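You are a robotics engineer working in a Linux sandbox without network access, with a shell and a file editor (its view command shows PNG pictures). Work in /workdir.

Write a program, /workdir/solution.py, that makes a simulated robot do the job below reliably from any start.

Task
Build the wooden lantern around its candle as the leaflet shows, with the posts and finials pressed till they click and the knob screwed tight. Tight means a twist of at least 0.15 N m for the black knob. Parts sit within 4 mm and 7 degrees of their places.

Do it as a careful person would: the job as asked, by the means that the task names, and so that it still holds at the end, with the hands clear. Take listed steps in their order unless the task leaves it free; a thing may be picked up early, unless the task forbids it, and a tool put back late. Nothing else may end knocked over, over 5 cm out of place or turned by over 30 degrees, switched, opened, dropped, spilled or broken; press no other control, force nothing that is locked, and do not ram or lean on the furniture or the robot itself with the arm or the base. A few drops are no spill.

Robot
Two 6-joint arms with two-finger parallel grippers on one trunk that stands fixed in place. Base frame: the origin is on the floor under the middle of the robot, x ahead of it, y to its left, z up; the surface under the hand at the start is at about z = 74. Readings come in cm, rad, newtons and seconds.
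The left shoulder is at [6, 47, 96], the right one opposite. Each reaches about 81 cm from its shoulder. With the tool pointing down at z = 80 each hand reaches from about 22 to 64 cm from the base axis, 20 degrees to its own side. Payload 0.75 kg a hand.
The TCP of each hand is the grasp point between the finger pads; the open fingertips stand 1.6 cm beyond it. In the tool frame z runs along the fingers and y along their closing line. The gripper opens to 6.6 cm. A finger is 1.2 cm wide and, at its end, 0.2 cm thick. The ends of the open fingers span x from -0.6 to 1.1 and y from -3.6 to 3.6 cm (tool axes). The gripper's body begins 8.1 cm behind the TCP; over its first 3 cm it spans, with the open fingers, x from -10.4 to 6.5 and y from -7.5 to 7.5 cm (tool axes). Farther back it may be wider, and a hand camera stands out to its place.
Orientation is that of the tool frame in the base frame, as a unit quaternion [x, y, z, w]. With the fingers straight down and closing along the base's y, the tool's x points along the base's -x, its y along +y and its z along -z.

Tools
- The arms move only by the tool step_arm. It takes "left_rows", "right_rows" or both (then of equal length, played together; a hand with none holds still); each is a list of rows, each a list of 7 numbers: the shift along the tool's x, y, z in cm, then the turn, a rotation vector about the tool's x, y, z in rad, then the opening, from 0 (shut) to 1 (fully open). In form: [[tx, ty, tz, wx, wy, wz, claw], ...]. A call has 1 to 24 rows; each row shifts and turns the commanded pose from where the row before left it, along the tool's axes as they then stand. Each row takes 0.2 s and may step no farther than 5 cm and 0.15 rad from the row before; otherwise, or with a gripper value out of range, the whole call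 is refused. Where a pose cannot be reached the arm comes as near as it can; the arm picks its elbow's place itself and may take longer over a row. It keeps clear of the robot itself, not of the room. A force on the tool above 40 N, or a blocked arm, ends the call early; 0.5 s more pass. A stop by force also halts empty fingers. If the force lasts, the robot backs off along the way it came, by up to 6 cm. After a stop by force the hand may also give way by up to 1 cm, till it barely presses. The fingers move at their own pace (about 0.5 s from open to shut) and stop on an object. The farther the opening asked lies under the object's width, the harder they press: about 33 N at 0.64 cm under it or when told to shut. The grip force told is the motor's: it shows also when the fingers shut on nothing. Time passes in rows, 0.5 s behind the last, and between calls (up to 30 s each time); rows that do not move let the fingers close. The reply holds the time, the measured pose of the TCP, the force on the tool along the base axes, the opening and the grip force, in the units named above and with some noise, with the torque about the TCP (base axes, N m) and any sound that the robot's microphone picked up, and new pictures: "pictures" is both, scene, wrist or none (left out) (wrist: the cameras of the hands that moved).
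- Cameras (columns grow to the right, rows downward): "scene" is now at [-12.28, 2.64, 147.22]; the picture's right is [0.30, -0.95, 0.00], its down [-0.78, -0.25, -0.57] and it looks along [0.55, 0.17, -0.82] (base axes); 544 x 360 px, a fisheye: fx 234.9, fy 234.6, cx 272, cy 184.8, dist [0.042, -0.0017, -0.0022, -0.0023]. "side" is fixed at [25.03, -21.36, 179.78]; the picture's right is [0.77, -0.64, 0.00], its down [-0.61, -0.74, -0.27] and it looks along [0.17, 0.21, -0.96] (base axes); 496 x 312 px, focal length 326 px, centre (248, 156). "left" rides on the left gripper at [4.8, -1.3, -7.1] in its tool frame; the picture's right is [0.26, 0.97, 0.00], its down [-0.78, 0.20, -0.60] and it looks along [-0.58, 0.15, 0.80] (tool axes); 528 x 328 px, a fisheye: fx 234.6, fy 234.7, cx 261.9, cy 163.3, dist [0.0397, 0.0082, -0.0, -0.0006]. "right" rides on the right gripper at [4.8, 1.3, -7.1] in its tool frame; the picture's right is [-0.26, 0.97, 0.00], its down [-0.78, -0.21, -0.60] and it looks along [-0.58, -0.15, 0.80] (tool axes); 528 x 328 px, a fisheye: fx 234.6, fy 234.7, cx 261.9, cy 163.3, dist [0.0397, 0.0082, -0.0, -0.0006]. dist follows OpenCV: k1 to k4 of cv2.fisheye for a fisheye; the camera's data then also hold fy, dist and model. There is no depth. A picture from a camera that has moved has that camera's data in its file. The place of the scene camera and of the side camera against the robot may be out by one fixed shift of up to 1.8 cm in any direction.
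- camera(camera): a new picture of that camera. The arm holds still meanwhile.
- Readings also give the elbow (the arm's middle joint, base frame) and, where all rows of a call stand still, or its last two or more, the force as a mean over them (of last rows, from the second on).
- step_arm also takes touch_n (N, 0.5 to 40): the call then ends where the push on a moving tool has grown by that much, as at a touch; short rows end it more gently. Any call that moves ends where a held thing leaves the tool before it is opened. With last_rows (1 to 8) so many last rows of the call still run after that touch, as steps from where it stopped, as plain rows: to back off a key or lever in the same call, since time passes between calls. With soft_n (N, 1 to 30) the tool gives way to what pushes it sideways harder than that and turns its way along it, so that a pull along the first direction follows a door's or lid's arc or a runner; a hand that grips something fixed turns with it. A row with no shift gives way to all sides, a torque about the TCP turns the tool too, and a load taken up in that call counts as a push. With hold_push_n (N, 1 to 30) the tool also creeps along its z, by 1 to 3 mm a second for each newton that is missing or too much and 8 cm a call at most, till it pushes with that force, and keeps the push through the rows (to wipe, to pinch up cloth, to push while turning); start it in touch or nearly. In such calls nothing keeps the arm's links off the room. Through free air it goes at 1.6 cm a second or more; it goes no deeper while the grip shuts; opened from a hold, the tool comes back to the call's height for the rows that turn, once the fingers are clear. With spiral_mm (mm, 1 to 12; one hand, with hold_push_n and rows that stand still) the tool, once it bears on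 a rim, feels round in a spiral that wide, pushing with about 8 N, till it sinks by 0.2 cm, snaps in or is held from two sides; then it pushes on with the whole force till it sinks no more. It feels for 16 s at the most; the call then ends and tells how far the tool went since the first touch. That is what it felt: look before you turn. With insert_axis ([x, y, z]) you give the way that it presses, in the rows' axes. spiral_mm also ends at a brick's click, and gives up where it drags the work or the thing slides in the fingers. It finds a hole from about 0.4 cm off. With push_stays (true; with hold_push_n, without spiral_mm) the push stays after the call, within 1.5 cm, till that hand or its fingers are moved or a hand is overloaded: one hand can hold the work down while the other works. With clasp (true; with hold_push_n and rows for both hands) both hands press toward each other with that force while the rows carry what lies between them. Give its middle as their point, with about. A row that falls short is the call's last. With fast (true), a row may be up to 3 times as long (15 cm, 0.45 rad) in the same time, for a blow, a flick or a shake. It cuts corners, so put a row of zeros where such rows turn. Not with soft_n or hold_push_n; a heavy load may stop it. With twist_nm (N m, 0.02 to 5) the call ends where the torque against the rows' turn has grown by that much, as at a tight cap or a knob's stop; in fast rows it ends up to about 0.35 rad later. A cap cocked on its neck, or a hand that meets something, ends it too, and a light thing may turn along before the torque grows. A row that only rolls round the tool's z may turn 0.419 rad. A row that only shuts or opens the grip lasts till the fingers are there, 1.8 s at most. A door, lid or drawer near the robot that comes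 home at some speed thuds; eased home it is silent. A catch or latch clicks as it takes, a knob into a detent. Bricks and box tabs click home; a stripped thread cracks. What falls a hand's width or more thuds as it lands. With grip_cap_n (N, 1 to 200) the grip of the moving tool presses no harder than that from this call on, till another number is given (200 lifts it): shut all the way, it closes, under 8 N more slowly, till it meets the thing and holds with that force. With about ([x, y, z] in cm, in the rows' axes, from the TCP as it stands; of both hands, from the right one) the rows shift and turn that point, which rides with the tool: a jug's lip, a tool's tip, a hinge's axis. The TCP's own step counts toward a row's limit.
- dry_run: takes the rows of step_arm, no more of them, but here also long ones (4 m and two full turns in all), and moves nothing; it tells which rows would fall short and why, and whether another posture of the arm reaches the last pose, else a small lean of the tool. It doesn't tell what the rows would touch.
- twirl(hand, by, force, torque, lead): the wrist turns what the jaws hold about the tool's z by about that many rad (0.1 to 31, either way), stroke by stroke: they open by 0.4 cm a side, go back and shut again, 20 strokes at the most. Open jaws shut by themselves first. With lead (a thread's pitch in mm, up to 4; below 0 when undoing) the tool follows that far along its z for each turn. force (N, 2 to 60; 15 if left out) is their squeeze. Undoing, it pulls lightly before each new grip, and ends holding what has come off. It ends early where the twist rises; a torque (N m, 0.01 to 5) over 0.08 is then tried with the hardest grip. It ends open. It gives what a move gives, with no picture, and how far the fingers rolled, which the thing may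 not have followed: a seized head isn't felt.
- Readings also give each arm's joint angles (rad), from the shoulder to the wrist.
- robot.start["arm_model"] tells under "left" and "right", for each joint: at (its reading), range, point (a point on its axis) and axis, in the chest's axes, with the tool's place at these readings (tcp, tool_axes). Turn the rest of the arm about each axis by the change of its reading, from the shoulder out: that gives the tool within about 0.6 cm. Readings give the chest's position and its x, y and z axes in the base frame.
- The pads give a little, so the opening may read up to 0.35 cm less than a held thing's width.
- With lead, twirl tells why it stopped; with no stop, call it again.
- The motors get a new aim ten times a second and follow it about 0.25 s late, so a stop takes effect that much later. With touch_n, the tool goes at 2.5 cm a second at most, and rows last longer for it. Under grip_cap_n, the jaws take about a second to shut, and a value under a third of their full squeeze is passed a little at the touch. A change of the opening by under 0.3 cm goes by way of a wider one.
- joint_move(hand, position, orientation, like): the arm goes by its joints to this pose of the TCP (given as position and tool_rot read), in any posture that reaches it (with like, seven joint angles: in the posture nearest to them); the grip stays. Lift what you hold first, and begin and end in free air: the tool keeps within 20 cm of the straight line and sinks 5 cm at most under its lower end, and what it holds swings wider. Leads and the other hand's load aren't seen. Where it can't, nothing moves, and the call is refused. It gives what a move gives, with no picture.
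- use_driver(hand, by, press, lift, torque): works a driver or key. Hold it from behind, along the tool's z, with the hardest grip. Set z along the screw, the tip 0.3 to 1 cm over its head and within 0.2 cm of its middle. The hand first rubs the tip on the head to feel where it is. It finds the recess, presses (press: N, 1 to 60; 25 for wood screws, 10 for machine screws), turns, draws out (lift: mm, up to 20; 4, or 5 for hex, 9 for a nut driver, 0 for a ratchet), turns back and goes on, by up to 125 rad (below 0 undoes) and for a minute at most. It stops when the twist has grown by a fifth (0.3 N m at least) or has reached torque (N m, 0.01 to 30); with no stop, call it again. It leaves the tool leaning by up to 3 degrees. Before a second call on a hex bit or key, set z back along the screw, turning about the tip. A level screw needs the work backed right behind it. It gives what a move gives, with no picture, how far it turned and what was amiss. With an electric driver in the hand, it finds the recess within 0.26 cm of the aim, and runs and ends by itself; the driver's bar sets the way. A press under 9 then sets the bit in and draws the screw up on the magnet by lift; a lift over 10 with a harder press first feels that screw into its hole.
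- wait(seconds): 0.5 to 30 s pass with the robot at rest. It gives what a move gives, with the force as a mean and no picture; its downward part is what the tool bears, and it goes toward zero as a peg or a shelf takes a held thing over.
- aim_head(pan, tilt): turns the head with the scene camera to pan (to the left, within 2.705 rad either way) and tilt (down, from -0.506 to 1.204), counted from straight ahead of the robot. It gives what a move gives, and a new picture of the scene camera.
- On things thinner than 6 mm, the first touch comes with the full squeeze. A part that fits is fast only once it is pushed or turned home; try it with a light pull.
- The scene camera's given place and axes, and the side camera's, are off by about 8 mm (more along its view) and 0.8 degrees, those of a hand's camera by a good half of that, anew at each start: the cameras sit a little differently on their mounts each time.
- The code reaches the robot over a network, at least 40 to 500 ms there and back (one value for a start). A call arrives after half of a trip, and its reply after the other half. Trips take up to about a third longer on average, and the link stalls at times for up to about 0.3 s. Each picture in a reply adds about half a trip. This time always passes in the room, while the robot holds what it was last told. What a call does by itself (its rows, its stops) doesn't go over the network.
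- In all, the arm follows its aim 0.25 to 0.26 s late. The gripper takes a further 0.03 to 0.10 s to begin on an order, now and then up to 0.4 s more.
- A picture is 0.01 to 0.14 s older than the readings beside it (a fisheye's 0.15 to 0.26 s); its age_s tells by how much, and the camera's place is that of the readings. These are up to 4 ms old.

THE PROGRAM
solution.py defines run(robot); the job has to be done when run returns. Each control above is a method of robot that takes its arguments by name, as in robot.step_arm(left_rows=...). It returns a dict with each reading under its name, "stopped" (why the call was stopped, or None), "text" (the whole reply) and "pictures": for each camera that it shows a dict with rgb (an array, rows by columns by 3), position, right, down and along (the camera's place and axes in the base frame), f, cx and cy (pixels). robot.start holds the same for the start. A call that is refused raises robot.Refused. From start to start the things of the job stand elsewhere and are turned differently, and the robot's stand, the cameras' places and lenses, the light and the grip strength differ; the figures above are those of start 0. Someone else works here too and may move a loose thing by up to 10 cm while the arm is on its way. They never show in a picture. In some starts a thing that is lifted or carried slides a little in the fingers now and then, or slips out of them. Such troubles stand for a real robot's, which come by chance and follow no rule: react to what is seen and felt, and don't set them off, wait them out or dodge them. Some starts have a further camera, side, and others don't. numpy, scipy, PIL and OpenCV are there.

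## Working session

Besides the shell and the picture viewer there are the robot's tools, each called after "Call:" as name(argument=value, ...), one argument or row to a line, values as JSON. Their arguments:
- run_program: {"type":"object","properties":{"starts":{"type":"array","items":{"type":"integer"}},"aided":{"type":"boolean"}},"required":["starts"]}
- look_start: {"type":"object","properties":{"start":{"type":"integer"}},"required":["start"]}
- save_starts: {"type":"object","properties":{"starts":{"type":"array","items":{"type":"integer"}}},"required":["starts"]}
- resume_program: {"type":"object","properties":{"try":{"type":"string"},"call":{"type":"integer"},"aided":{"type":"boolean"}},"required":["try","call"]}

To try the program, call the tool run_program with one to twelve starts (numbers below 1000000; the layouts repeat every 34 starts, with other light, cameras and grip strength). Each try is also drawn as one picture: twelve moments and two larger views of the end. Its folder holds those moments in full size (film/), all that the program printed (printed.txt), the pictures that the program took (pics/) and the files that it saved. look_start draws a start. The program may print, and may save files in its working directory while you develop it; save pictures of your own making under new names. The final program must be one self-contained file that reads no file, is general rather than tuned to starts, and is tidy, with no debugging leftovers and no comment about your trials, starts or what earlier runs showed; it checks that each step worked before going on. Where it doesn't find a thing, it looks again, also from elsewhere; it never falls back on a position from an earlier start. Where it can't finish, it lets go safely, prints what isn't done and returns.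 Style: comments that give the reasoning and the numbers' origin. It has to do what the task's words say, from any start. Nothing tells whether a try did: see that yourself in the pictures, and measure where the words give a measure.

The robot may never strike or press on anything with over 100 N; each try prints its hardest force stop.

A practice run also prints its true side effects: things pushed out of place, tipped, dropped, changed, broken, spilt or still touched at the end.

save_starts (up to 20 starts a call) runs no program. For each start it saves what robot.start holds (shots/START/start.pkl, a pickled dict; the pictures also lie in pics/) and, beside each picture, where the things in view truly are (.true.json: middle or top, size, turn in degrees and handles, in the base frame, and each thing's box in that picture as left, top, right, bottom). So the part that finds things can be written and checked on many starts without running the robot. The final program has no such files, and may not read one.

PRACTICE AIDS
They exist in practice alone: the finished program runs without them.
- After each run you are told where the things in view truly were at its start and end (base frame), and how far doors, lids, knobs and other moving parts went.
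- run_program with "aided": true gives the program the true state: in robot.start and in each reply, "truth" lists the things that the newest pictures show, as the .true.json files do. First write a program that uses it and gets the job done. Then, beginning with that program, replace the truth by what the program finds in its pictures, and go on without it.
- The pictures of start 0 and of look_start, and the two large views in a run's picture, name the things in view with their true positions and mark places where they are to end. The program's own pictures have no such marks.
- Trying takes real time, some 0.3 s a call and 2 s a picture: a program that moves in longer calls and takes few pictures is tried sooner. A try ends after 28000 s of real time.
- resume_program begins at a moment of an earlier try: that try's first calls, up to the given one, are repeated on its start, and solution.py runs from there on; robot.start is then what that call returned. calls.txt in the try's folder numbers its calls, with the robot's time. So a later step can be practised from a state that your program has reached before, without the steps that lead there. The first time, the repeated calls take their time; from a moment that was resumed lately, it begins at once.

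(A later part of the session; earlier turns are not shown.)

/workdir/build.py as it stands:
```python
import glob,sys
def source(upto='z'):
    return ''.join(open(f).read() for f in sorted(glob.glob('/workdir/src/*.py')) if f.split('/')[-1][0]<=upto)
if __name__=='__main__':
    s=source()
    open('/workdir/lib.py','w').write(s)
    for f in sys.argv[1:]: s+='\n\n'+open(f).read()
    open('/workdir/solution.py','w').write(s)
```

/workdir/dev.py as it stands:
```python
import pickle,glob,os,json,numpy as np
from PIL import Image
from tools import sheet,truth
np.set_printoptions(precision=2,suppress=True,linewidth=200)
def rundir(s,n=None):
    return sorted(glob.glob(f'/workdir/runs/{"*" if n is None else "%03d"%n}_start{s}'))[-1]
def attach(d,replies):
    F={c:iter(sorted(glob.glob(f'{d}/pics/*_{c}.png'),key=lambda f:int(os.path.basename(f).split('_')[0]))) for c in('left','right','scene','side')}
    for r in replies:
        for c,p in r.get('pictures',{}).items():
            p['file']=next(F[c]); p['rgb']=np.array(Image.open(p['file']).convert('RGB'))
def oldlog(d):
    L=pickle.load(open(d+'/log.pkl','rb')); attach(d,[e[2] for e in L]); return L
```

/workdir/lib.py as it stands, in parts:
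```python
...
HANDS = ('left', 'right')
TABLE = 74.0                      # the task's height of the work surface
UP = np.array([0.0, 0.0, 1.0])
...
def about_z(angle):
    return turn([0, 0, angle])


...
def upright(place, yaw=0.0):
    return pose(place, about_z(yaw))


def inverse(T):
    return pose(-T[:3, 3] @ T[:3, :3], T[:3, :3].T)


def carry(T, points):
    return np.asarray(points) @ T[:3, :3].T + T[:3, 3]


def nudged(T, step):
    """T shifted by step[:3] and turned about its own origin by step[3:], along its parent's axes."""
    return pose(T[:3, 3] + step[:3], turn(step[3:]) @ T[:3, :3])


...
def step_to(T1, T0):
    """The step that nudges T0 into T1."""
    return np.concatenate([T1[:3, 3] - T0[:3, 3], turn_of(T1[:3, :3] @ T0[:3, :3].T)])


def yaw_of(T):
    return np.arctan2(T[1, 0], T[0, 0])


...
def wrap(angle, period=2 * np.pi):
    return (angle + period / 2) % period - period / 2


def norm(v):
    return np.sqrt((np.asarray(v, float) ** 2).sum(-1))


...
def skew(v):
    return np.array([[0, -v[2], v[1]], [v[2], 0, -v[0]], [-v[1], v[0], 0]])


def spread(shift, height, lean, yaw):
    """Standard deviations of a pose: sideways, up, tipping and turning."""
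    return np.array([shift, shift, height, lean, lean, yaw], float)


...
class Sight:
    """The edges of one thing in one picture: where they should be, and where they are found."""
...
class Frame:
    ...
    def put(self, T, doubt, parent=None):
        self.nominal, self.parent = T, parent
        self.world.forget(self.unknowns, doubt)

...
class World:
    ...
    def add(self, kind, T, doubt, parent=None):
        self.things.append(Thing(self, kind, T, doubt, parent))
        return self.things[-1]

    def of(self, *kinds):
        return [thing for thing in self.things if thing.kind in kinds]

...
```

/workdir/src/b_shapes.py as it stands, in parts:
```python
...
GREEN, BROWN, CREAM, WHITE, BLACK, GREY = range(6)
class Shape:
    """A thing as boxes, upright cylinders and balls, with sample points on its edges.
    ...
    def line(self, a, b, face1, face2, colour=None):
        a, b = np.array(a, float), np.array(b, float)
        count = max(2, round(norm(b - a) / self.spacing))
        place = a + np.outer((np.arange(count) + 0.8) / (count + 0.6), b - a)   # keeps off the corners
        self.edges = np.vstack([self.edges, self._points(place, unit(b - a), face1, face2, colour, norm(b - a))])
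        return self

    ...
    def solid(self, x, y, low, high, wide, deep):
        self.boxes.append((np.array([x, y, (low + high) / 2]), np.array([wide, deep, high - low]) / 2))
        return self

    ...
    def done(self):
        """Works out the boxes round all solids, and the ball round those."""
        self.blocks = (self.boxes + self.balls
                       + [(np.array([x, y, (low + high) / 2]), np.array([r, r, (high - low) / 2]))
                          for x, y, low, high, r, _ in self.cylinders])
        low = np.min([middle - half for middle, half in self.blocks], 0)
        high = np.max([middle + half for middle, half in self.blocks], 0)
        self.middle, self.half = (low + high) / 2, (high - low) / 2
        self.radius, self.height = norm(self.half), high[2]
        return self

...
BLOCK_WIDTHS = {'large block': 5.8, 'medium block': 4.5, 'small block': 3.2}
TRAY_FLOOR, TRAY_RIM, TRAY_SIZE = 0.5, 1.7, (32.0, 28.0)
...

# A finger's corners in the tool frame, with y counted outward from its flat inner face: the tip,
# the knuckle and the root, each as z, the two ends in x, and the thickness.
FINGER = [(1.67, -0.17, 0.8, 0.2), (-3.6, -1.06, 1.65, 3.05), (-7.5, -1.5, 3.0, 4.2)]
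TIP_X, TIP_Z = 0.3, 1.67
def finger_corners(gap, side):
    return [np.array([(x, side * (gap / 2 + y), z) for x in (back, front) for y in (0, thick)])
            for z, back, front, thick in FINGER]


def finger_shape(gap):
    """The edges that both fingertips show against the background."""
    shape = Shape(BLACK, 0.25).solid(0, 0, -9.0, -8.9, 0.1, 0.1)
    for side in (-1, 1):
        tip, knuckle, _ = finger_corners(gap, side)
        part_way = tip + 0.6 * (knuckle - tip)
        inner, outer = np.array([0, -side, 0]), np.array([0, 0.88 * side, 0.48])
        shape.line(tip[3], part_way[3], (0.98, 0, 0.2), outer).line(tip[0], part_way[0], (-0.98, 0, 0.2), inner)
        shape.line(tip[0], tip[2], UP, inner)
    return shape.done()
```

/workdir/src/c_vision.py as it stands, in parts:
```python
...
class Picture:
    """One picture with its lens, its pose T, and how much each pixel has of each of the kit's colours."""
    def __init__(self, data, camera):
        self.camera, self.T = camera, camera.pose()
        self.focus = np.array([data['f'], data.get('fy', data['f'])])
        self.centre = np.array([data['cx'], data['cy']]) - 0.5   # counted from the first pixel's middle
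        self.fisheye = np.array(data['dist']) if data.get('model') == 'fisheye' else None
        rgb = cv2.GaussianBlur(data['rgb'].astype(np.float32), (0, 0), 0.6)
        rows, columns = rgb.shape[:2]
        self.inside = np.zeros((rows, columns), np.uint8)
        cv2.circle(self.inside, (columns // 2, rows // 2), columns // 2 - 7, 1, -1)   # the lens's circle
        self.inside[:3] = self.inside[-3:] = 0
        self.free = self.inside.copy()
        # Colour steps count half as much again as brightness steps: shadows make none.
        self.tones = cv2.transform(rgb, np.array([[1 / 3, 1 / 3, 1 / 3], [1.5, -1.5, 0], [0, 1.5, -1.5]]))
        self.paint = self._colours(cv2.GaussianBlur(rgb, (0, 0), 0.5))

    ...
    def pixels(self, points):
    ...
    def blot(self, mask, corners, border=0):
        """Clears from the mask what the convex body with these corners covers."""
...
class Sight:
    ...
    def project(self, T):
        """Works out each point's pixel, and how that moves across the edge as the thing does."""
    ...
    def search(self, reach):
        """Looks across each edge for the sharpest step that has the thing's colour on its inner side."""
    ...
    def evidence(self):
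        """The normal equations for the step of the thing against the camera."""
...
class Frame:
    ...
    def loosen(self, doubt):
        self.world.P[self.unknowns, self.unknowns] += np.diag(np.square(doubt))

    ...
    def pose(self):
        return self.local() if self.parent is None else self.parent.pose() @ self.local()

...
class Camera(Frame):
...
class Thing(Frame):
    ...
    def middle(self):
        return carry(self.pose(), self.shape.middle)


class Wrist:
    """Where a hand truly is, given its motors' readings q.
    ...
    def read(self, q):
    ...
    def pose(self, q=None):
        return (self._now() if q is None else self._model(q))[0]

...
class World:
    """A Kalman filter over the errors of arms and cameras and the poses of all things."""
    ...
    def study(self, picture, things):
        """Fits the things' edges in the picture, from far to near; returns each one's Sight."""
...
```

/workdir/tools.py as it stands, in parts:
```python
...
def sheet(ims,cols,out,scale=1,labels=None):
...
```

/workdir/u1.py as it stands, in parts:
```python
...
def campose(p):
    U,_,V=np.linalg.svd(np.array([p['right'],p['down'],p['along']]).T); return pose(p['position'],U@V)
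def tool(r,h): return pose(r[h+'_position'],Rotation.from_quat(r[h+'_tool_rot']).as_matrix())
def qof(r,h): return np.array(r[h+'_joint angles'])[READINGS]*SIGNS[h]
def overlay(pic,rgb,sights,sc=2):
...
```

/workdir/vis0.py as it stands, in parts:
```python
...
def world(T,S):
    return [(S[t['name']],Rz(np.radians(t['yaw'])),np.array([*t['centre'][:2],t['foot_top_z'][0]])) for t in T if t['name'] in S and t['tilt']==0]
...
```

View /workdir/v/a.png

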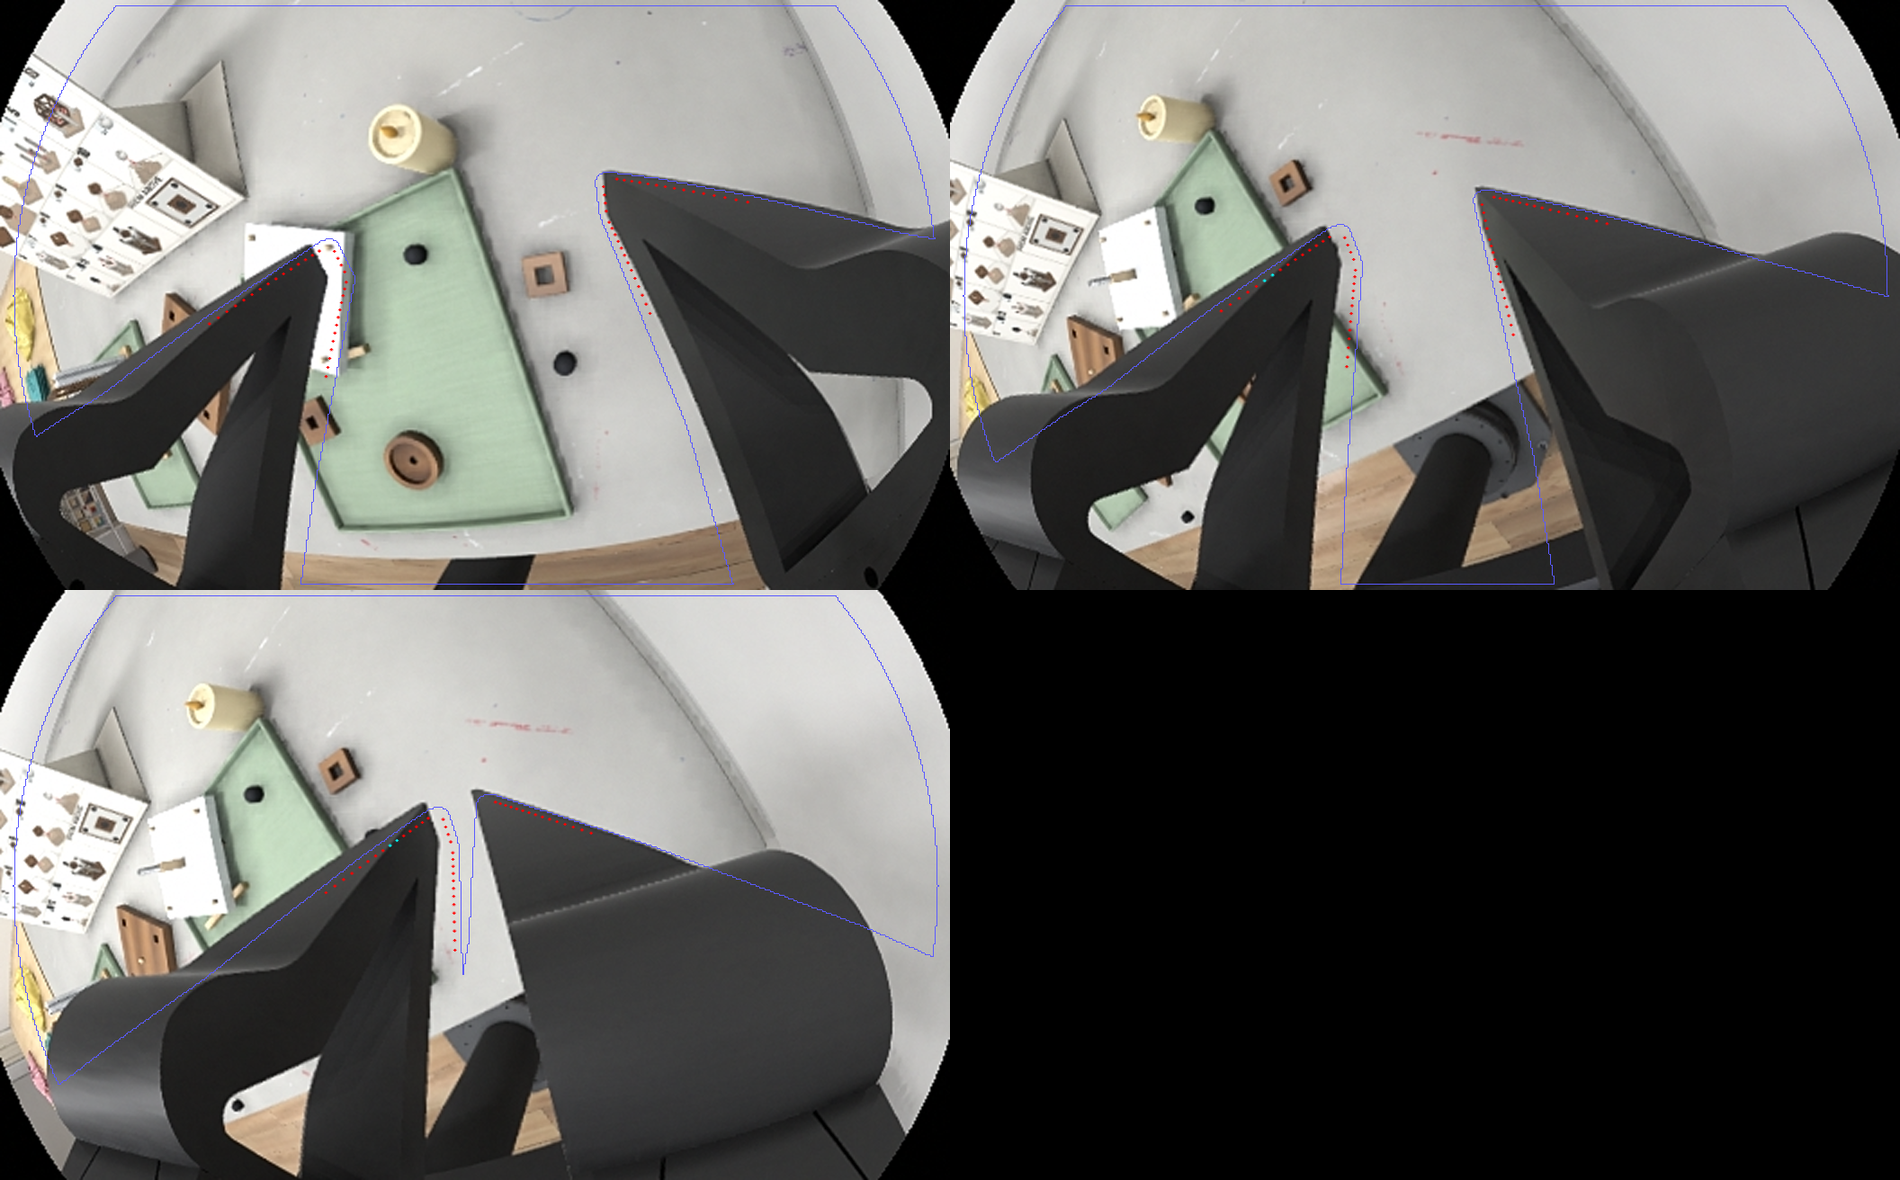

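```bash
cd /workdir; python - <<'EOF'
s=open('src/b_shapes.py').read()
s=s.replace("""        low = np.min([middle - half for middle, half in self.blocks], 0)
        high = np.max([middle + half for middle, half in self.blocks], 0)
""","""        extremes = np.array([*self.edges[:, :3], *(middle + sign * half for middle, half in self.blocks for sign in (-1, 1))])
        low, high = extremes.min(0), extremes.max(0)
""")
s=s.replace("Shape(BLACK, 0.25).solid(0, 0, -9.0, -8.9, 0.1, 0.1)","Shape(BLACK, 0.25)")
s=s.replace("tip, knuckle, _ = finger_corners(gap, side)","tip, knuckle = finger_corners(gap, side)[:2]")
s=s.replace("(-7.5, -1.5, 3.0, 4.2)]","(-4.7, -1.25, 2.95, 3.9), (-7.0, -1.6, 3.2, 4.2)]")
s=s.replace("the knuckle and the root,","the knuckle, the bulge and the root,")
open('src/b_shapes.py','w').write(s)
s=open('src/c_vision.py').read()
s=s.replace("columns // 2 - 7, 1, -1)","round(1.19 * data['f']), 1, -1)").replace("self.inside[:3] = self.inside[-3:] = 0","self.inside[:3] = self.inside[-3:] = self.inside[:, :3] = self.inside[:, -3:] = 0")
open('src/c_vision.py','w').write(s)
EOF
cat > u2.py <<'EOF'
from u1 import *
import lib
from scipy.optimize import least_squares
D=[]
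for s in range(34,46):
    L=oldlog(rundir(s))
    for h in HANDS:
        idx=[i for i,e in enumerate(L) if i and h in e[2].get('pictures',{})]
        D.append((s,h,L[0][2],[L[i][2] for i in idx[5:9]]))
def setf(v): lib.FINGER[0]=(v[0],v[1],v[2],v[3]); lib.FINGER[1]=(-3.6,v[4],v[5],v[6])
v=np.array([1.67,-.17,.8,.2,-1.06,1.65,3.05])
for it in range(3):
    setf(v); O=[]; sh=[]; X=[]
    for s,h,r,RS in D:
        W=World(); wr=Wrist(W,h,qof(r,h)); T0=inverse(tool(r,h))@campose(r['pictures'][h]); cam=Camera(W,T0,[.6]*3+[.008]*3,wr)
        fin=Thing(W,'fingers',pose(),[.001]*3+[.0001]*3,wr); o=[]
        for r in RS:
            wr.read(qof(r,h)); gap=r[h+'_finger_gap']; fin.shape=finger_shape(gap); pic=Picture(r['pictures'][h],cam); S=W.study(pic,[fin])[fin]; sh.append(S.share); S.search(4.)
            idx=[np.flatnonzero((fin.shape.edges==e).all(1))[0] for e in S.edges]
            o.append((pic,gap,np.array(idx)[S.hit],S.found[S.hit],S.across[S.hit],len(fin.shape.edges)))
        O.append((T0,o)); X.append(W.x[cam.unknowns].copy())
    n0=O[0][1][0][5]
    base=finger_shape(6.6); 
    def pts(v,gap):
        setf(v); P=[]
        for side in(-1,1):
            tip,kn=finger_corners(gap,side)[:2]; pw=tip+.6*(kn-tip)
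            for (a,b),n in zip(((tip[3],pw[3]),(tip[0],pw[0]),(tip[0],tip[2])),cnt): P.append(a+np.outer((np.arange(n)+.8)/(n+.6),b-a))
        return np.vstack(P)
    tip,kn=finger_corners(6,1)[:2]; pw=tip+.6*(kn-tip); cnt=[max(2,round(norm(b-a)/.25)) for a,b in((tip[3],pw[3]),(tip[0],pw[0]),(tip[0],tip[2]))]
    v0=v.copy()
    def res(z):
        R=[(z[:7]-v0)/.3]
        for k,(T0,o) in enumerate(O):
            d=z[7+7*k:14+7*k]; R.append(d/[.5,.5,.5,.008,.008,.008,.3])
            for pic,gap,idx,f,a,_ in o:
                pic.T=nudged(T0,d[:6]); R.append((((f-pic.pixels(pts(z[:7],gap)[idx]))*a).sum(1)-d[6])/.5)
        return np.concatenate(R)
    z=np.r_[v,np.c_[X,np.zeros(len(X))].ravel()]
    from scipy.sparse import lil_matrix
    sp=lil_matrix((len(res(z)),len(z))); sp[:,:7]=1; a=7
    for k,(T0,o) in enumerate(O):
        n=7+sum(len(x[2]) for x in o); sp[a:a+n,7+7*k:14+7*k]=1; a+=n
    sol=least_squares(res,z,loss='cauchy',jac_sparsity=sp,x_scale='jac',max_nfev=25); v=sol.x[:7]; Z=sol.x[7:].reshape(-1,7)
    print(np.round(v,3),'share',np.mean(sh).round(2),np.min(sh).round(2),'med res',np.median(abs(sol.fun)).round(2)*.5)
print(Z.mean(0),Z.std(0)*[1,1,1,57,57,57,1]); print(Z[::2].mean(0),Z[1::2].mean(0))
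EOF
export OMP_NUM_THREADS=1 OPENBLAS_NUM_THREADS=1; time python u2.py
```

```text
[ 1.67 -0.18  0.8   0.18 -1.1   1.67  3.03] share 0.82 0.4 med res 0.255
[ 1.67 -0.19  0.8   0.16 -1.12  1.68  3.  ] share 0.85 0.39 med res 0.245
[ 1.68 -0.19  0.8   0.15 -1.13  1.7   2.96] share 0.86 0.37 med res 0.25
[-0.16  0.02  0.29 -0.   -0.   -0.   -0.01] [0.28 0.41 0.37 1.38 0.2  0.93 0.15]
[-0.15  0.38  0.27  0.02 -0.    0.02 -0.01] [-0.18 -0.35  0.31 -0.03 -0.   -0.02 -0.01]
real	0m52.221s
user	0m49.997s
sys	0m1.500s
```

```bash
cd /workdir; python - <<'EOF'
s=open('u2.py').read()
s=s.replace("for it in range(3):","for it in range(1):").replace("v=np.array([1.67,-.17,.8,.2,-1.06,1.65,3.05])","v=np.array([1.68,-.19,.8,.15,-1.13,1.7,2.96])")
s=s[:s.index("    n0=O[0]")]+'''    tip,kn=finger_corners(6,1)[:2]; pw=tip+.6*(kn-tip); cnt=[max(2,round(norm(b-a)/.25)) for a,b in((tip[3],pw[3]),(tip[0],pw[0]),(tip[0],tip[2]))]
    # v: ztip, xback, xfront, thick, xback2, xfront2, thick2, yin tip, yin knuckle, yin front tip, gap scale
    def pts(v,gap):
        P=[]
        for side in(-1,1):
            g=gap/2*(1+v[10]); A=np.array([v[2],g+v[3],v[0]]);A2=np.array([v[5],g+v[6],-3.6]);B=np.array([v[1],g+v[7],v[0]]);B2=np.array([v[4],g+v[8],-3.6]);C=np.array([v[2],g+v[7],v[0]+v[9]])
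            for (a,b),n in zip(((A,A+.6*(A2-A)),(B,B+.6*(B2-B)),(B,C)),cnt): P.append((a+np.outer((np.arange(n)+.8)/(n+.6),b-a))*[1,side,1])
        return np.vstack(P)
    v0=np.r_[v,0,0,0,0]; v=v0.copy(); sv=np.array([1]*9+[.001,.001]); Z=np.c_[X,np.zeros(len(X))]; sz=np.array([.45,.45,.5,.008,.008,.008,.3])
    def res(k,v,d):
        T0,o=O[k]; R=[]
        for pic,gap,idx,f,a,_ in o:
            pic.T=nudged(T0,d[:6]); R.append((((f-pic.pixels(pts(v,gap)[idx]))*a).sum(1)-d[6]))
        return np.concatenate(R)
    n=len(v)
    for gn in range(8):
        N=n+7*len(O); H=np.diag(1/np.r_[sv,np.tile(sz,len(O))]**2); g=H@-np.r_[v-v0,Z.ravel()]; RR=[]
        for k in range(len(O)):
            z=np.r_[v,Z[k]]; r=res(k,v,Z[k]); J=np.array([(res(k,(z+e)[:n],(z+e)[n:])-r)/1e-4 for e in np.eye(n+7)*1e-4]).T
            w=1/(1+(r/.6)**2)**2/.8**2; i=np.r_[:n,n+7*k:n+7*k+7]; H[np.ix_(i,i)]+=J.T@(J*w[:,None]); g[i]-=J.T@(w*r); RR.append(r)
        d=np.linalg.solve(H,g); v=v+d[:n]; Z=Z+d[n:].reshape(-1,7)
    print(np.round(v,3),np.sqrt(np.diag(np.linalg.inv(H))[:n]),np.median(abs(np.concatenate(RR))))
k=[1,1,1,57,57,57,1]; print(Z.std(0)*k); print(Z[::2].mean(0)*k,Z[1::2].mean(0)*k)
'''
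open('u2.py','w').write(s)
EOF
export OMP_NUM_THREADS=1 OPENBLAS_NUM_THREADS=1; time python u2.py
```

```text
[ 1.39  0.01  0.97  0.21 -1.7   2.05  2.16  0.    0.44 -0.   -0.  ] [0.09 0.09 0.09 0.02 0.09 0.09 0.07 0.   0.01 0.   0.  ] 0.08703337151961524
[0.27 0.23 0.37 0.16 0.21 0.33 0.12]
[ 0.01  0.08 -0.   -0.05  0.   -0.02  0.02] [-0.02 -0.02  0.04 -0.03 -0.01  0.08 -0.04]
real	0m14.755s
user	0m12.716s
sys	0m2.035s
```

```bash
cd /workdir; python - <<'EOF'
s=open('src/b_shapes.py').read()
s=s[:s.index("# A finger's corners")]+'''# A finger in the tool frame, measured from the hand cameras' pictures, with y counted outward from
# its inner face. Its tip, knuckle, bulge and root are each given as z, both ends in x, and thickness.
FINGER = [(1.6, -0.18, 0.78, 0.21), (-3.4, -1.5, 1.9, 2.4), (-4.7, -1.7, 2.95, 3.9), (-7.0, -2.0, 3.2, 4.2)]
TIP = np.array([0.3, 0.0, 1.6])


def finger_corners(gap, side):
    return [np.array([(x, side * (gap / 2 + y), z) for x in (back, front) for y in (0, thick)])
            for z, back, front, thick in FINGER]


def finger_shape(gap):
    """The edges that both fingertips show against the background: outer, inner and the very end."""
    shape = Shape(BLACK, 0.25)
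    for side in (-1, 1):
        tip, inward = finger_corners(gap, side)[0], (0, -side, 0)
        shape.line(tip[3], tip[3] + [0.648, 1.17 * side, -3.0], (0.98, 0, 0.2), (0, 0.93 * side, 0.37))
        shape.line(tip[0], tip[0] + [-1.026, 0.264 * side, -3.0], (-0.95, 0, 0.3), inward)
        shape.line(tip[0], tip[2], UP, inward)
    return shape.done()
'''
open('src/b_shapes.py','w').write(s)
EOF
cat > src/d_finding.py <<'EOF'


# ---------------------------------------------------------------- finding things

def box_corners(middle, half):
    return middle + half * np.array(list(itertools.product((-1, 1), repeat=3)))


class Finder:
    """Finds things in pictures whose poses are known: by colour in a view from above, then by edges."""
    # For each kind: its colour, the height at which it is widest, that width, and whether it is round.
    LOOKS = {'tray': (GREEN, 1.0, TRAY_SIZE, False), 'base': (BROWN, 1.6, (14.5, 14.5), False),
             'roof': (WHITE, 2.8, (13.2, 13.2), False), 'candle': (CREAM, 6.0, (4.4, 4.4), True),
             'dish': (BROWN, 1.3, (5.8, 5.8), True), 'bead': (WHITE, 1.5, (2.4, 2.4), True),
             'knob': (BLACK, 1.8, (3.0, 3.0), True), 'finial': (BLACK, 1.2, (1.8, 1.8), True),
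             **{name: (BROWN, 1.1, (wide, wide), False) for name, wide in BLOCK_WIDTHS.items()}}
    AREA = np.array([[14.0, -78.0], [92.0, 70.0]])   # all of the table that either arm can reach

    def __init__(self, world):
        self.world = world
        self.front = None   # the table's front edge, as x = front[0] + front[1] * y

    def floor_at(self, place):
        """The height of what a thing would stand on here."""
        for tray in self.world.of('tray'):
            if (abs(carry(inverse(tray.pose()), place)[:2]) < np.array(TRAY_SIZE) / 2).all():
                return TABLE + TRAY_FLOOR
        return TABLE

    def on_table(self, places, margin=0.0):
        return places[..., 0] > self.front[0] + self.front[1] * places[..., 1] + margin

    def from_above(self, pictures, colour, height, cell, known=()):
        """The colour on a level plane and how well each cell was seen, leaving out what known things hide."""
        x, y = (np.arange(low, high, cell) for low, high in self.AREA.T)
        grid = np.stack(np.meshgrid(x, y, [TABLE + height], indexing='ij'), -1)[:, :, 0]
        total, weight = np.zeros(grid.shape[:2], np.float32), np.zeros(grid.shape[:2], np.float32)
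        coarse = grid[::4, ::4]   # the projection is smooth, so every fourth cell is enough
        index = np.mgrid[:len(x), :len(y)].astype(np.float32) / 4
        for picture in pictures:
            free = picture.free.copy()
            for thing in known:
                for block in thing.shape.blocks:
                    picture.blot(free, carry(thing.pose(), box_corners(*block)), 1)
            way = picture.T[:3, 3] - coarse
            sharpness = np.maximum(way[..., 2], 0) ** 4 / norm(way) ** 6 * 30 ** 2   # near and steep counts most
            maps = np.dstack([picture.pixels(coarse), sharpness]).astype(np.float32)
            u, v, sharpness = cv2.split(cv2.remap(maps, index[1], index[0], cv2.INTER_LINEAR, borderMode=cv2.BORDER_REPLICATE))
            seen = sharpness * cv2.remap(free, u, v, cv2.INTER_NEAREST)
            total += seen * cv2.remap(picture.paint[colour], u, v, cv2.INTER_LINEAR)
            weight += seen
        return grid, total / (weight + 1e-6), np.minimum(weight / 0.02, 1)

    def find_front_edge(self, pictures):
        """The table begins where the brown floor and the robot's black stand end."""
        grid, brown, seen = self.from_above(pictures, BROWN, 0, 0.5)
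        off = (brown + self.from_above(pictures, BLACK, 0, 0.5)[1] > 0.5) * seen
        on = seen - off
        split = (np.cumsum(off - 1.5 * on, 0)[:70]).argmax(0)
        columns = np.flatnonzero((abs(grid[0, :, 1]) < 45) & (split > 0) & (seen[split + 3, np.arange(len(split))] > 0.9))
        x, y = grid[split[columns], columns, 0] + 0.25, grid[0, columns, 1]
        lines = [(np.median(x - slope * y), slope) for slope in np.arange(-0.3, 0.3, 0.01)]
        self.front = min(lines, key=lambda line: np.minimum(abs(x - line[0] - line[1] * y), 1.5).sum())

    def guesses(self, kind, pictures, count, known):
        """The poses at which the kind's colour fills its outline and stops there, best first."""
        colour, height, size, is_round = self.LOOKS[kind]
        cell = max(0.25, size[0] / 24)
        grid, paint, seen = self.from_above(pictures, colour, height, cell, known)
        if kind == 'bead':   # hardly lighter than the table; its dark hole gives it away
            grey = self.from_above(pictures, GREY, height + 0.6, cell, known)[1]
            paint = np.clip(paint + 3 * (cv2.GaussianBlur(grey, (0, 0), 4) - cv2.GaussianBlur(grey, (0, 0), 1)) * (paint < 2), 0, 1)
        band = max(0.7, size[0] / 10)
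        half = int((norm(size) / 2 + band) / cell) + 1
        cells = np.mgrid[-half:half + 1, -half:half + 1].transpose(1, 2, 0) * cell
        yaws = [0] if is_round else np.arange(0, np.pi / (2 if size[0] == size[1] else 1), np.pi / 18)
        scores = []
        for yaw in yaws:
            beyond = norm(cells) - size[0] / 2 if is_round else (abs(cells @ about_z(yaw)[:2, :2]) - np.array(size) / 2).max(-1)
            means = []
            for kernel, doubt in (((beyond < 0) & (beyond > -2 * band), 0.25), ((beyond > 0) & (beyond < band), 0.05)):
                kernel = (kernel / kernel.sum()).astype(np.float32)
                means.append(cv2.filter2D(paint * seen, -1, kernel) / (cv2.filter2D(seen, -1, kernel) * (1 - doubt) + doubt))
            scores.append(means[0] - means[1])
        best = np.max(scores, 0)
        if self.front is not None:
            best *= self.on_table(grid)
        found = []
        for _ in range(count):
            i, j = np.unravel_index(best.argmax(), best.shape)
            if best[i, j] < 0.2:
                break
            place = grid[i, j] * [1, 1, 0]
            floor = TABLE if kind in ('tray', 'base') else TABLE + 1.4 if kind == 'roof' else self.floor_at(place)
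            found.append((float(best[i, j]), upright(place + floor * UP, yaws[np.argmax([score[i, j] for score in scores])])))
            best[norm(grid[..., :2] - place[:2]) < 0.7 * size[1]] = 0
        return found

    def settle(self, thing, pictures, doubt):
        """Fits one thing to several pictures; returns the share of its edges found, and how many were sought."""
        start, prior = thing.pose(), np.diag(np.asarray(doubt, float) ** -2)
        for reach in (8, 5, 3.5, 2.5):
            sights = [sight for sight in (self.world.sight(picture, thing) for picture in pictures) if sight.count >= 6]
            if not sights:
                return 0.0, 0.0
            for sight in sights:
                sight.project(thing.pose())
                sight.search(reach)
            for _ in range(2):
                to_middle = np.block([[np.eye(3), skew(thing.pose()[:3, 3] - thing.middle())], [np.zeros((3, 3)), np.eye(3)]])
                H, g = (sum(terms) for terms in zip(*(sight.evidence() for sight in sights)))
                step = np.linalg.solve(to_middle.T @ H @ to_middle + prior, to_middle.T @ g + prior @ step_to(start, thing.pose()))
                thing.put(nudged(thing.pose(), step), doubt)
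                for sight in sights:
                    sight.project(thing.pose())
        worth = [sight.worth.sum() for sight in sights]
        return np.average([sight.share for sight in sights], weights=worth), sum(worth)
EOF
cat > u3.py <<'EOF'
from u1 import *
NAME={'lantern base':'base','candle dish':'dish','battery candle':'candle','cross panel':'panel','corner post':'post','roof plate':'roof','large roof block':'large block','medium roof block':'medium block','small roof block':'small block','white bead':'bead','black knob':'knob','small finial':'finial'}
def alltruth(L):
    T=[]
    for e in L[1:]:
        for t in e[2].get('truth',[]):
            if t['name'] in NAME and not any(u[0]==NAME[t['name']] and norm(u[1][:2]-t['centre'][:2])<.5 for u in T): T.append((NAME[t['name']],np.array([*t['centre'][:2],t['foot_top_z'][0]]),np.radians(t['yaw']),t['tilt']))
    return T
def survey(s,draw=False,passes=2):
    L=oldlog(rundir(s)); W=World(); F=Finder(W); r=L[0][2]; wr={};cam={};fin={}
    for h in HANDS:
        wr[h]=Wrist(W,h,qof(r,h)); cam[h]=Camera(W,inverse(tool(r,h))@campose(r['pictures'][h]),[.35,.35,.5]+[.006]*3,wr[h]); fin[h]=Thing(W,'fingers',pose(),[.3]*3+[.002]*3,wr[h])
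    d=L[3][2]['pictures']['scene']; head=Camera(W,campose(d),[.8]*3+[.012]*3); pic=Picture(d,head)
    for kind,n in(('tray',2),('base',1)):
        G=F.guesses(kind,[pic],n,[])
        for sc,T in G: W.add(kind,T,spread(1.5,.02,.002,.08))
    S=W.study(pic,W.things); ims=[overlay(pic,d['rgb'],S)]; shots=[]
    for ps in range(passes):
        if ps:
            W.P[:]=0
            for h in HANDS:
                W.P[wr[h].errors,wr[h].errors]=np.diag(Wrist.DOUBT**2)*.25;W.P[wr[h].rest,wr[h].rest]=np.diag(Wrist.WANDER**2); cam[h].loosen([.2]*3+[.004]*3); fin[h].loosen([.2]*3+[.002]*3)
            for t in W.things: t.loosen(spread(.3,.02,.002,.01))
        shots=[]; ims=ims[:1]; sh=[]
        for e in L[4:]:
            r=e[2]
            for h in r.get('pictures',{}):
                if r[h+'_finger_gap']<3: continue
                wr[h].read(qof(r,h)); gap=r[h+'_finger_gap']; fin[h].shape=finger_shape(gap); p=Picture(r['pictures'][h],cam[h]); S0=W.study(p,[fin[h]])
                for side in(-1,1):
                    C=[carry(fin[h].pose(),c) for c in finger_corners(gap,side)]
                    for a,b in zip(C,C[1:]): p.blot(p.free,np.vstack([a,b]),3)
                S=W.study(p,W.things); p.q=wr[h].q; p.h=h; p.rgb=r['pictures'][h]['rgb']; shots.append(p)
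                sh.append(np.average([x.share for x in S.values()],weights=[x.count+1e-6 for x in S.values()]))
                if draw: ims.append(overlay(p,p.rgb,{**S,**S0}))
        print(s,np.round(sh,1))
    return L,W,F,wr,cam,fin,shots,ims
if __name__=='__main__':
    for s in map(int,sys.argv[2:]):
        t=time.time(); L,W,F,wr,cam,fin,shots,ims=survey(s,True,int(sys.argv[1])); T=alltruth(L)
        b=[x for x in T if x[0]=='base'][0]; print(' base err',W.of('base')[0].pose()[:3,3]-b[1],np.degrees(wrap(yaw_of(W.of('base')[0].pose())-b[2],np.pi/2)).round(1),'fin',[W.x[fin[h].unknowns][:3] for h in HANDS],round(time.time()-t,1))
    sheet([ims[i] for i in(0,1,2,6,10,11)],2,'v/a.png',.9)
EOF
export OMP_NUM_THREADS=1 OPENBLAS_NUM_THREADS=1; time python u3.py 1 35
```

```text
35 [0.8 0.1 0.8 0.7 0.8 0.7 0.6 0.6 0.6 0.8 0.7 0.4 0.5 0.1 0.6 0.5 0.7 0.6]
 base err [ 0.07 -0.02  0.04] -0.2 fin [array([0.08, 0.15, 0.09]), array([-0.11, -0.05, -0.08])] 2.3
real	0m5.511s
user	0m5.041s
sys	0m0.468s
```

View /workdir/v/a.png

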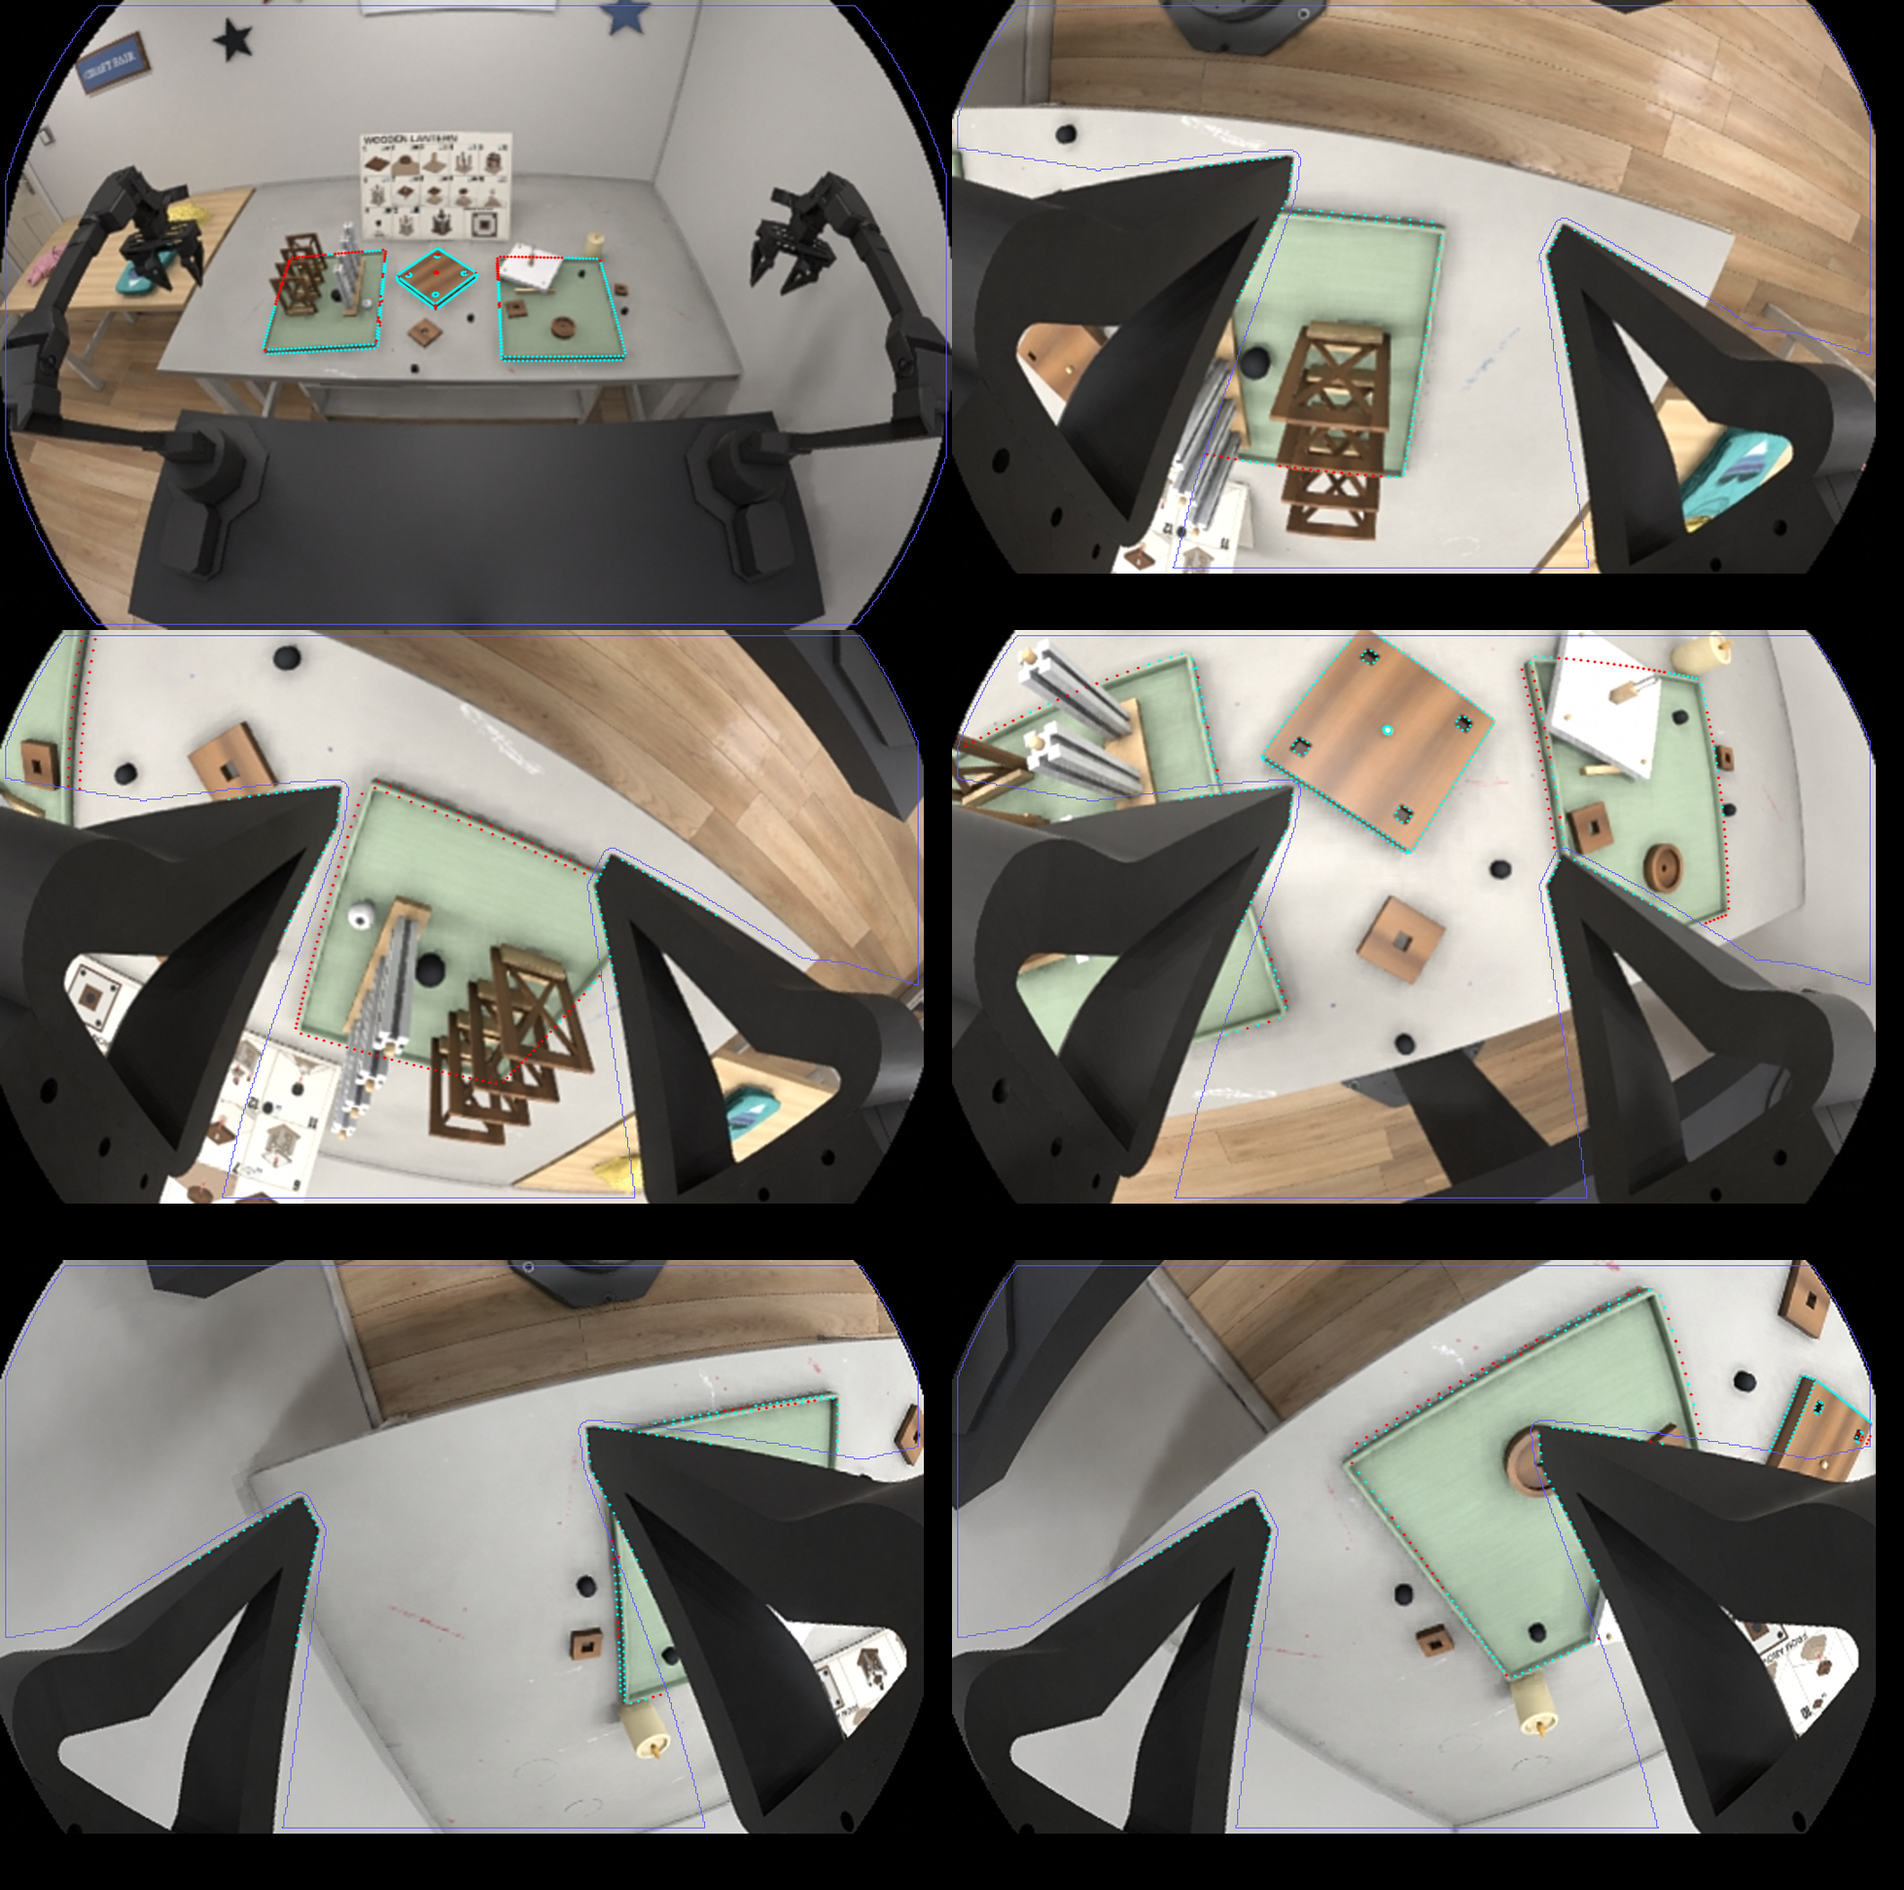

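```bash
cd /workdir; sed -i 's/(-3.4, -1.5, 1.9, 2.4)/(-3.4, -1.4, 1.9, 3.0)/' src/b_shapes.py; cat > /tmp/dbg.py <<'EOF'
import sys; sys.path.insert(0,'/workdir')
from u3 import *
import lib
ev=Sight.evidence; n=[0]
def e2(self):
    r=ev(self); n[0]+=1
    if self.thing.kind!='fingers' and self.picture.camera.parent is not None and n[0]<170: print(self.thing.kind[0],round(self.reach,1),self.hit.sum(),round(self.share,2),end=' | ')
    return r
Sight.evidence=e2
st=World.study
def s2(self,p,t):
    r=st(self,p,t)
    if n[0]<170: print('\n')
    return r
World.study=s2
survey(35,False,1)
EOF
export OMP_NUM_THREADS=1 OPENBLAS_NUM_THREADS=1; python /tmp/dbg.py | grep -v '^$'
```

```text
t 37.4 51 0.0 | t 37.4 51 0.18 | t 37.4 51 0.27 | t 17.0 52 0.28 | t 17.0 52 0.43 | t 17.0 52 0.49 | t 7.7 65 0.56 | t 7.7 65 0.46 | t 7.7 65 0.54 | t 3.5 65 0.74 | t 3.5 65 0.77 | t 3.5 65 0.77 | t 2.5 65 0.77 | t 2.5 65 0.77 | t 2.5 65 0.77 | 
t 7.0 0 0.0 | t 9.3 14 0.01 | t 7.0 0 0.0 | t 9.3 14 0.09 | t 7.0 0 0.0 | t 9.3 14 0.09 | t 5.0 0 0.0 | t 5.2 14 0.1 | t 5.0 0 0.0 | t 5.2 14 0.1 | t 5.0 0 0.0 | t 5.2 14 0.1 | t 3.6 0 0.0 | t 3.7 13 0.1 | t 3.6 0 0.0 | t 3.7 13 0.1 | t 3.6 0 0.0 | t 3.7 13 0.1 | t 2.5 0 0.0 | t 2.7 14 0.11 | t 2.5 0 0.0 | t 2.7 14 0.11 | t 2.5 0 0.0 | t 2.7 14 0.11 | t 2.5 0 0.0 | t 2.5 14 0.11 | t 2.5 0 0.0 | t 2.5 14 0.11 | t 2.5 0 0.0 | t 2.5 14 0.11 | 
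t 11.3 87 0.2 | t 9.4 7 0.0 | b 14.0 138 0.35 | t 11.3 87 0.41 | t 9.4 7 0.07 | b 14.0 138 0.42 | t 11.3 87 0.41 | t 9.4 7 0.07 | b 14.0 138 0.42 | t 5.1 136 0.71 | t 4.3 13 0.85 | b 6.4 230 0.79 | t 5.1 136 0.73 | t 4.3 13 0.85 | b 6.4 230 0.86 | t 5.1 136 0.75 | t 4.3 13 0.85 | b 6.4 230 0.85 | t 2.5 137 0.78 | t 2.5 13 0.92 | b 2.9 229 0.85 | t 2.5 137 0.75 | t 2.5 13 0.92 | b 2.9 229 0.85 | t 2.5 137 0.75 | t 2.5 13 0.92 | b 2.9 229 0.85 | t 2.5 137 0.73 | t 2.5 13 0.92 | b 2.5 229 0.85 | t 2.5 137 0.73 | t 2.5 13 0.92 | b 2.5 229 0.85 | t 2.5 137 0.73 | t 2.5 13 0.92 | b 2.5 229 0.85 | 
t 3.7 79 0.41 | t 6.2 29 0.0 | b 5.3 180 0.82 | t 3.7 79 0.45 | t 6.2 29 0.34 | b 5.3 180 0.82 | t 3.7 79 0.46 | t 6.2 29 0.59 | b 5.3 180 0.82 | t 2.5 80 0.48 | t 2.8 28 0.97 | b 2.5 180 0.85 | t 2.5 80 0.46 | t 2.8 28 0.97 | b 2.5 180 0.82 | t 2.5 80 0.48 | t 2.8 28 0.97 | b 2.5 180 0.82 | t 2.5 80 0.48 | t 2.5 28 0.97 | b 2.5 180 0.82 | t 2.5 80 0.47 | t 2.5 28 0.97 | b 2.5 180 0.82 | t 2.5 80 0.47 | t 2.5 28 0.97 | b 2.5 180 0.82 | 
35 [0.8 0.1 0.8 0.7 0.8 0.7 0.6 0.5 0.6 0.8 0.7 0.4 0.4 0.2 0.6 0.5 0.6 0.6]
```

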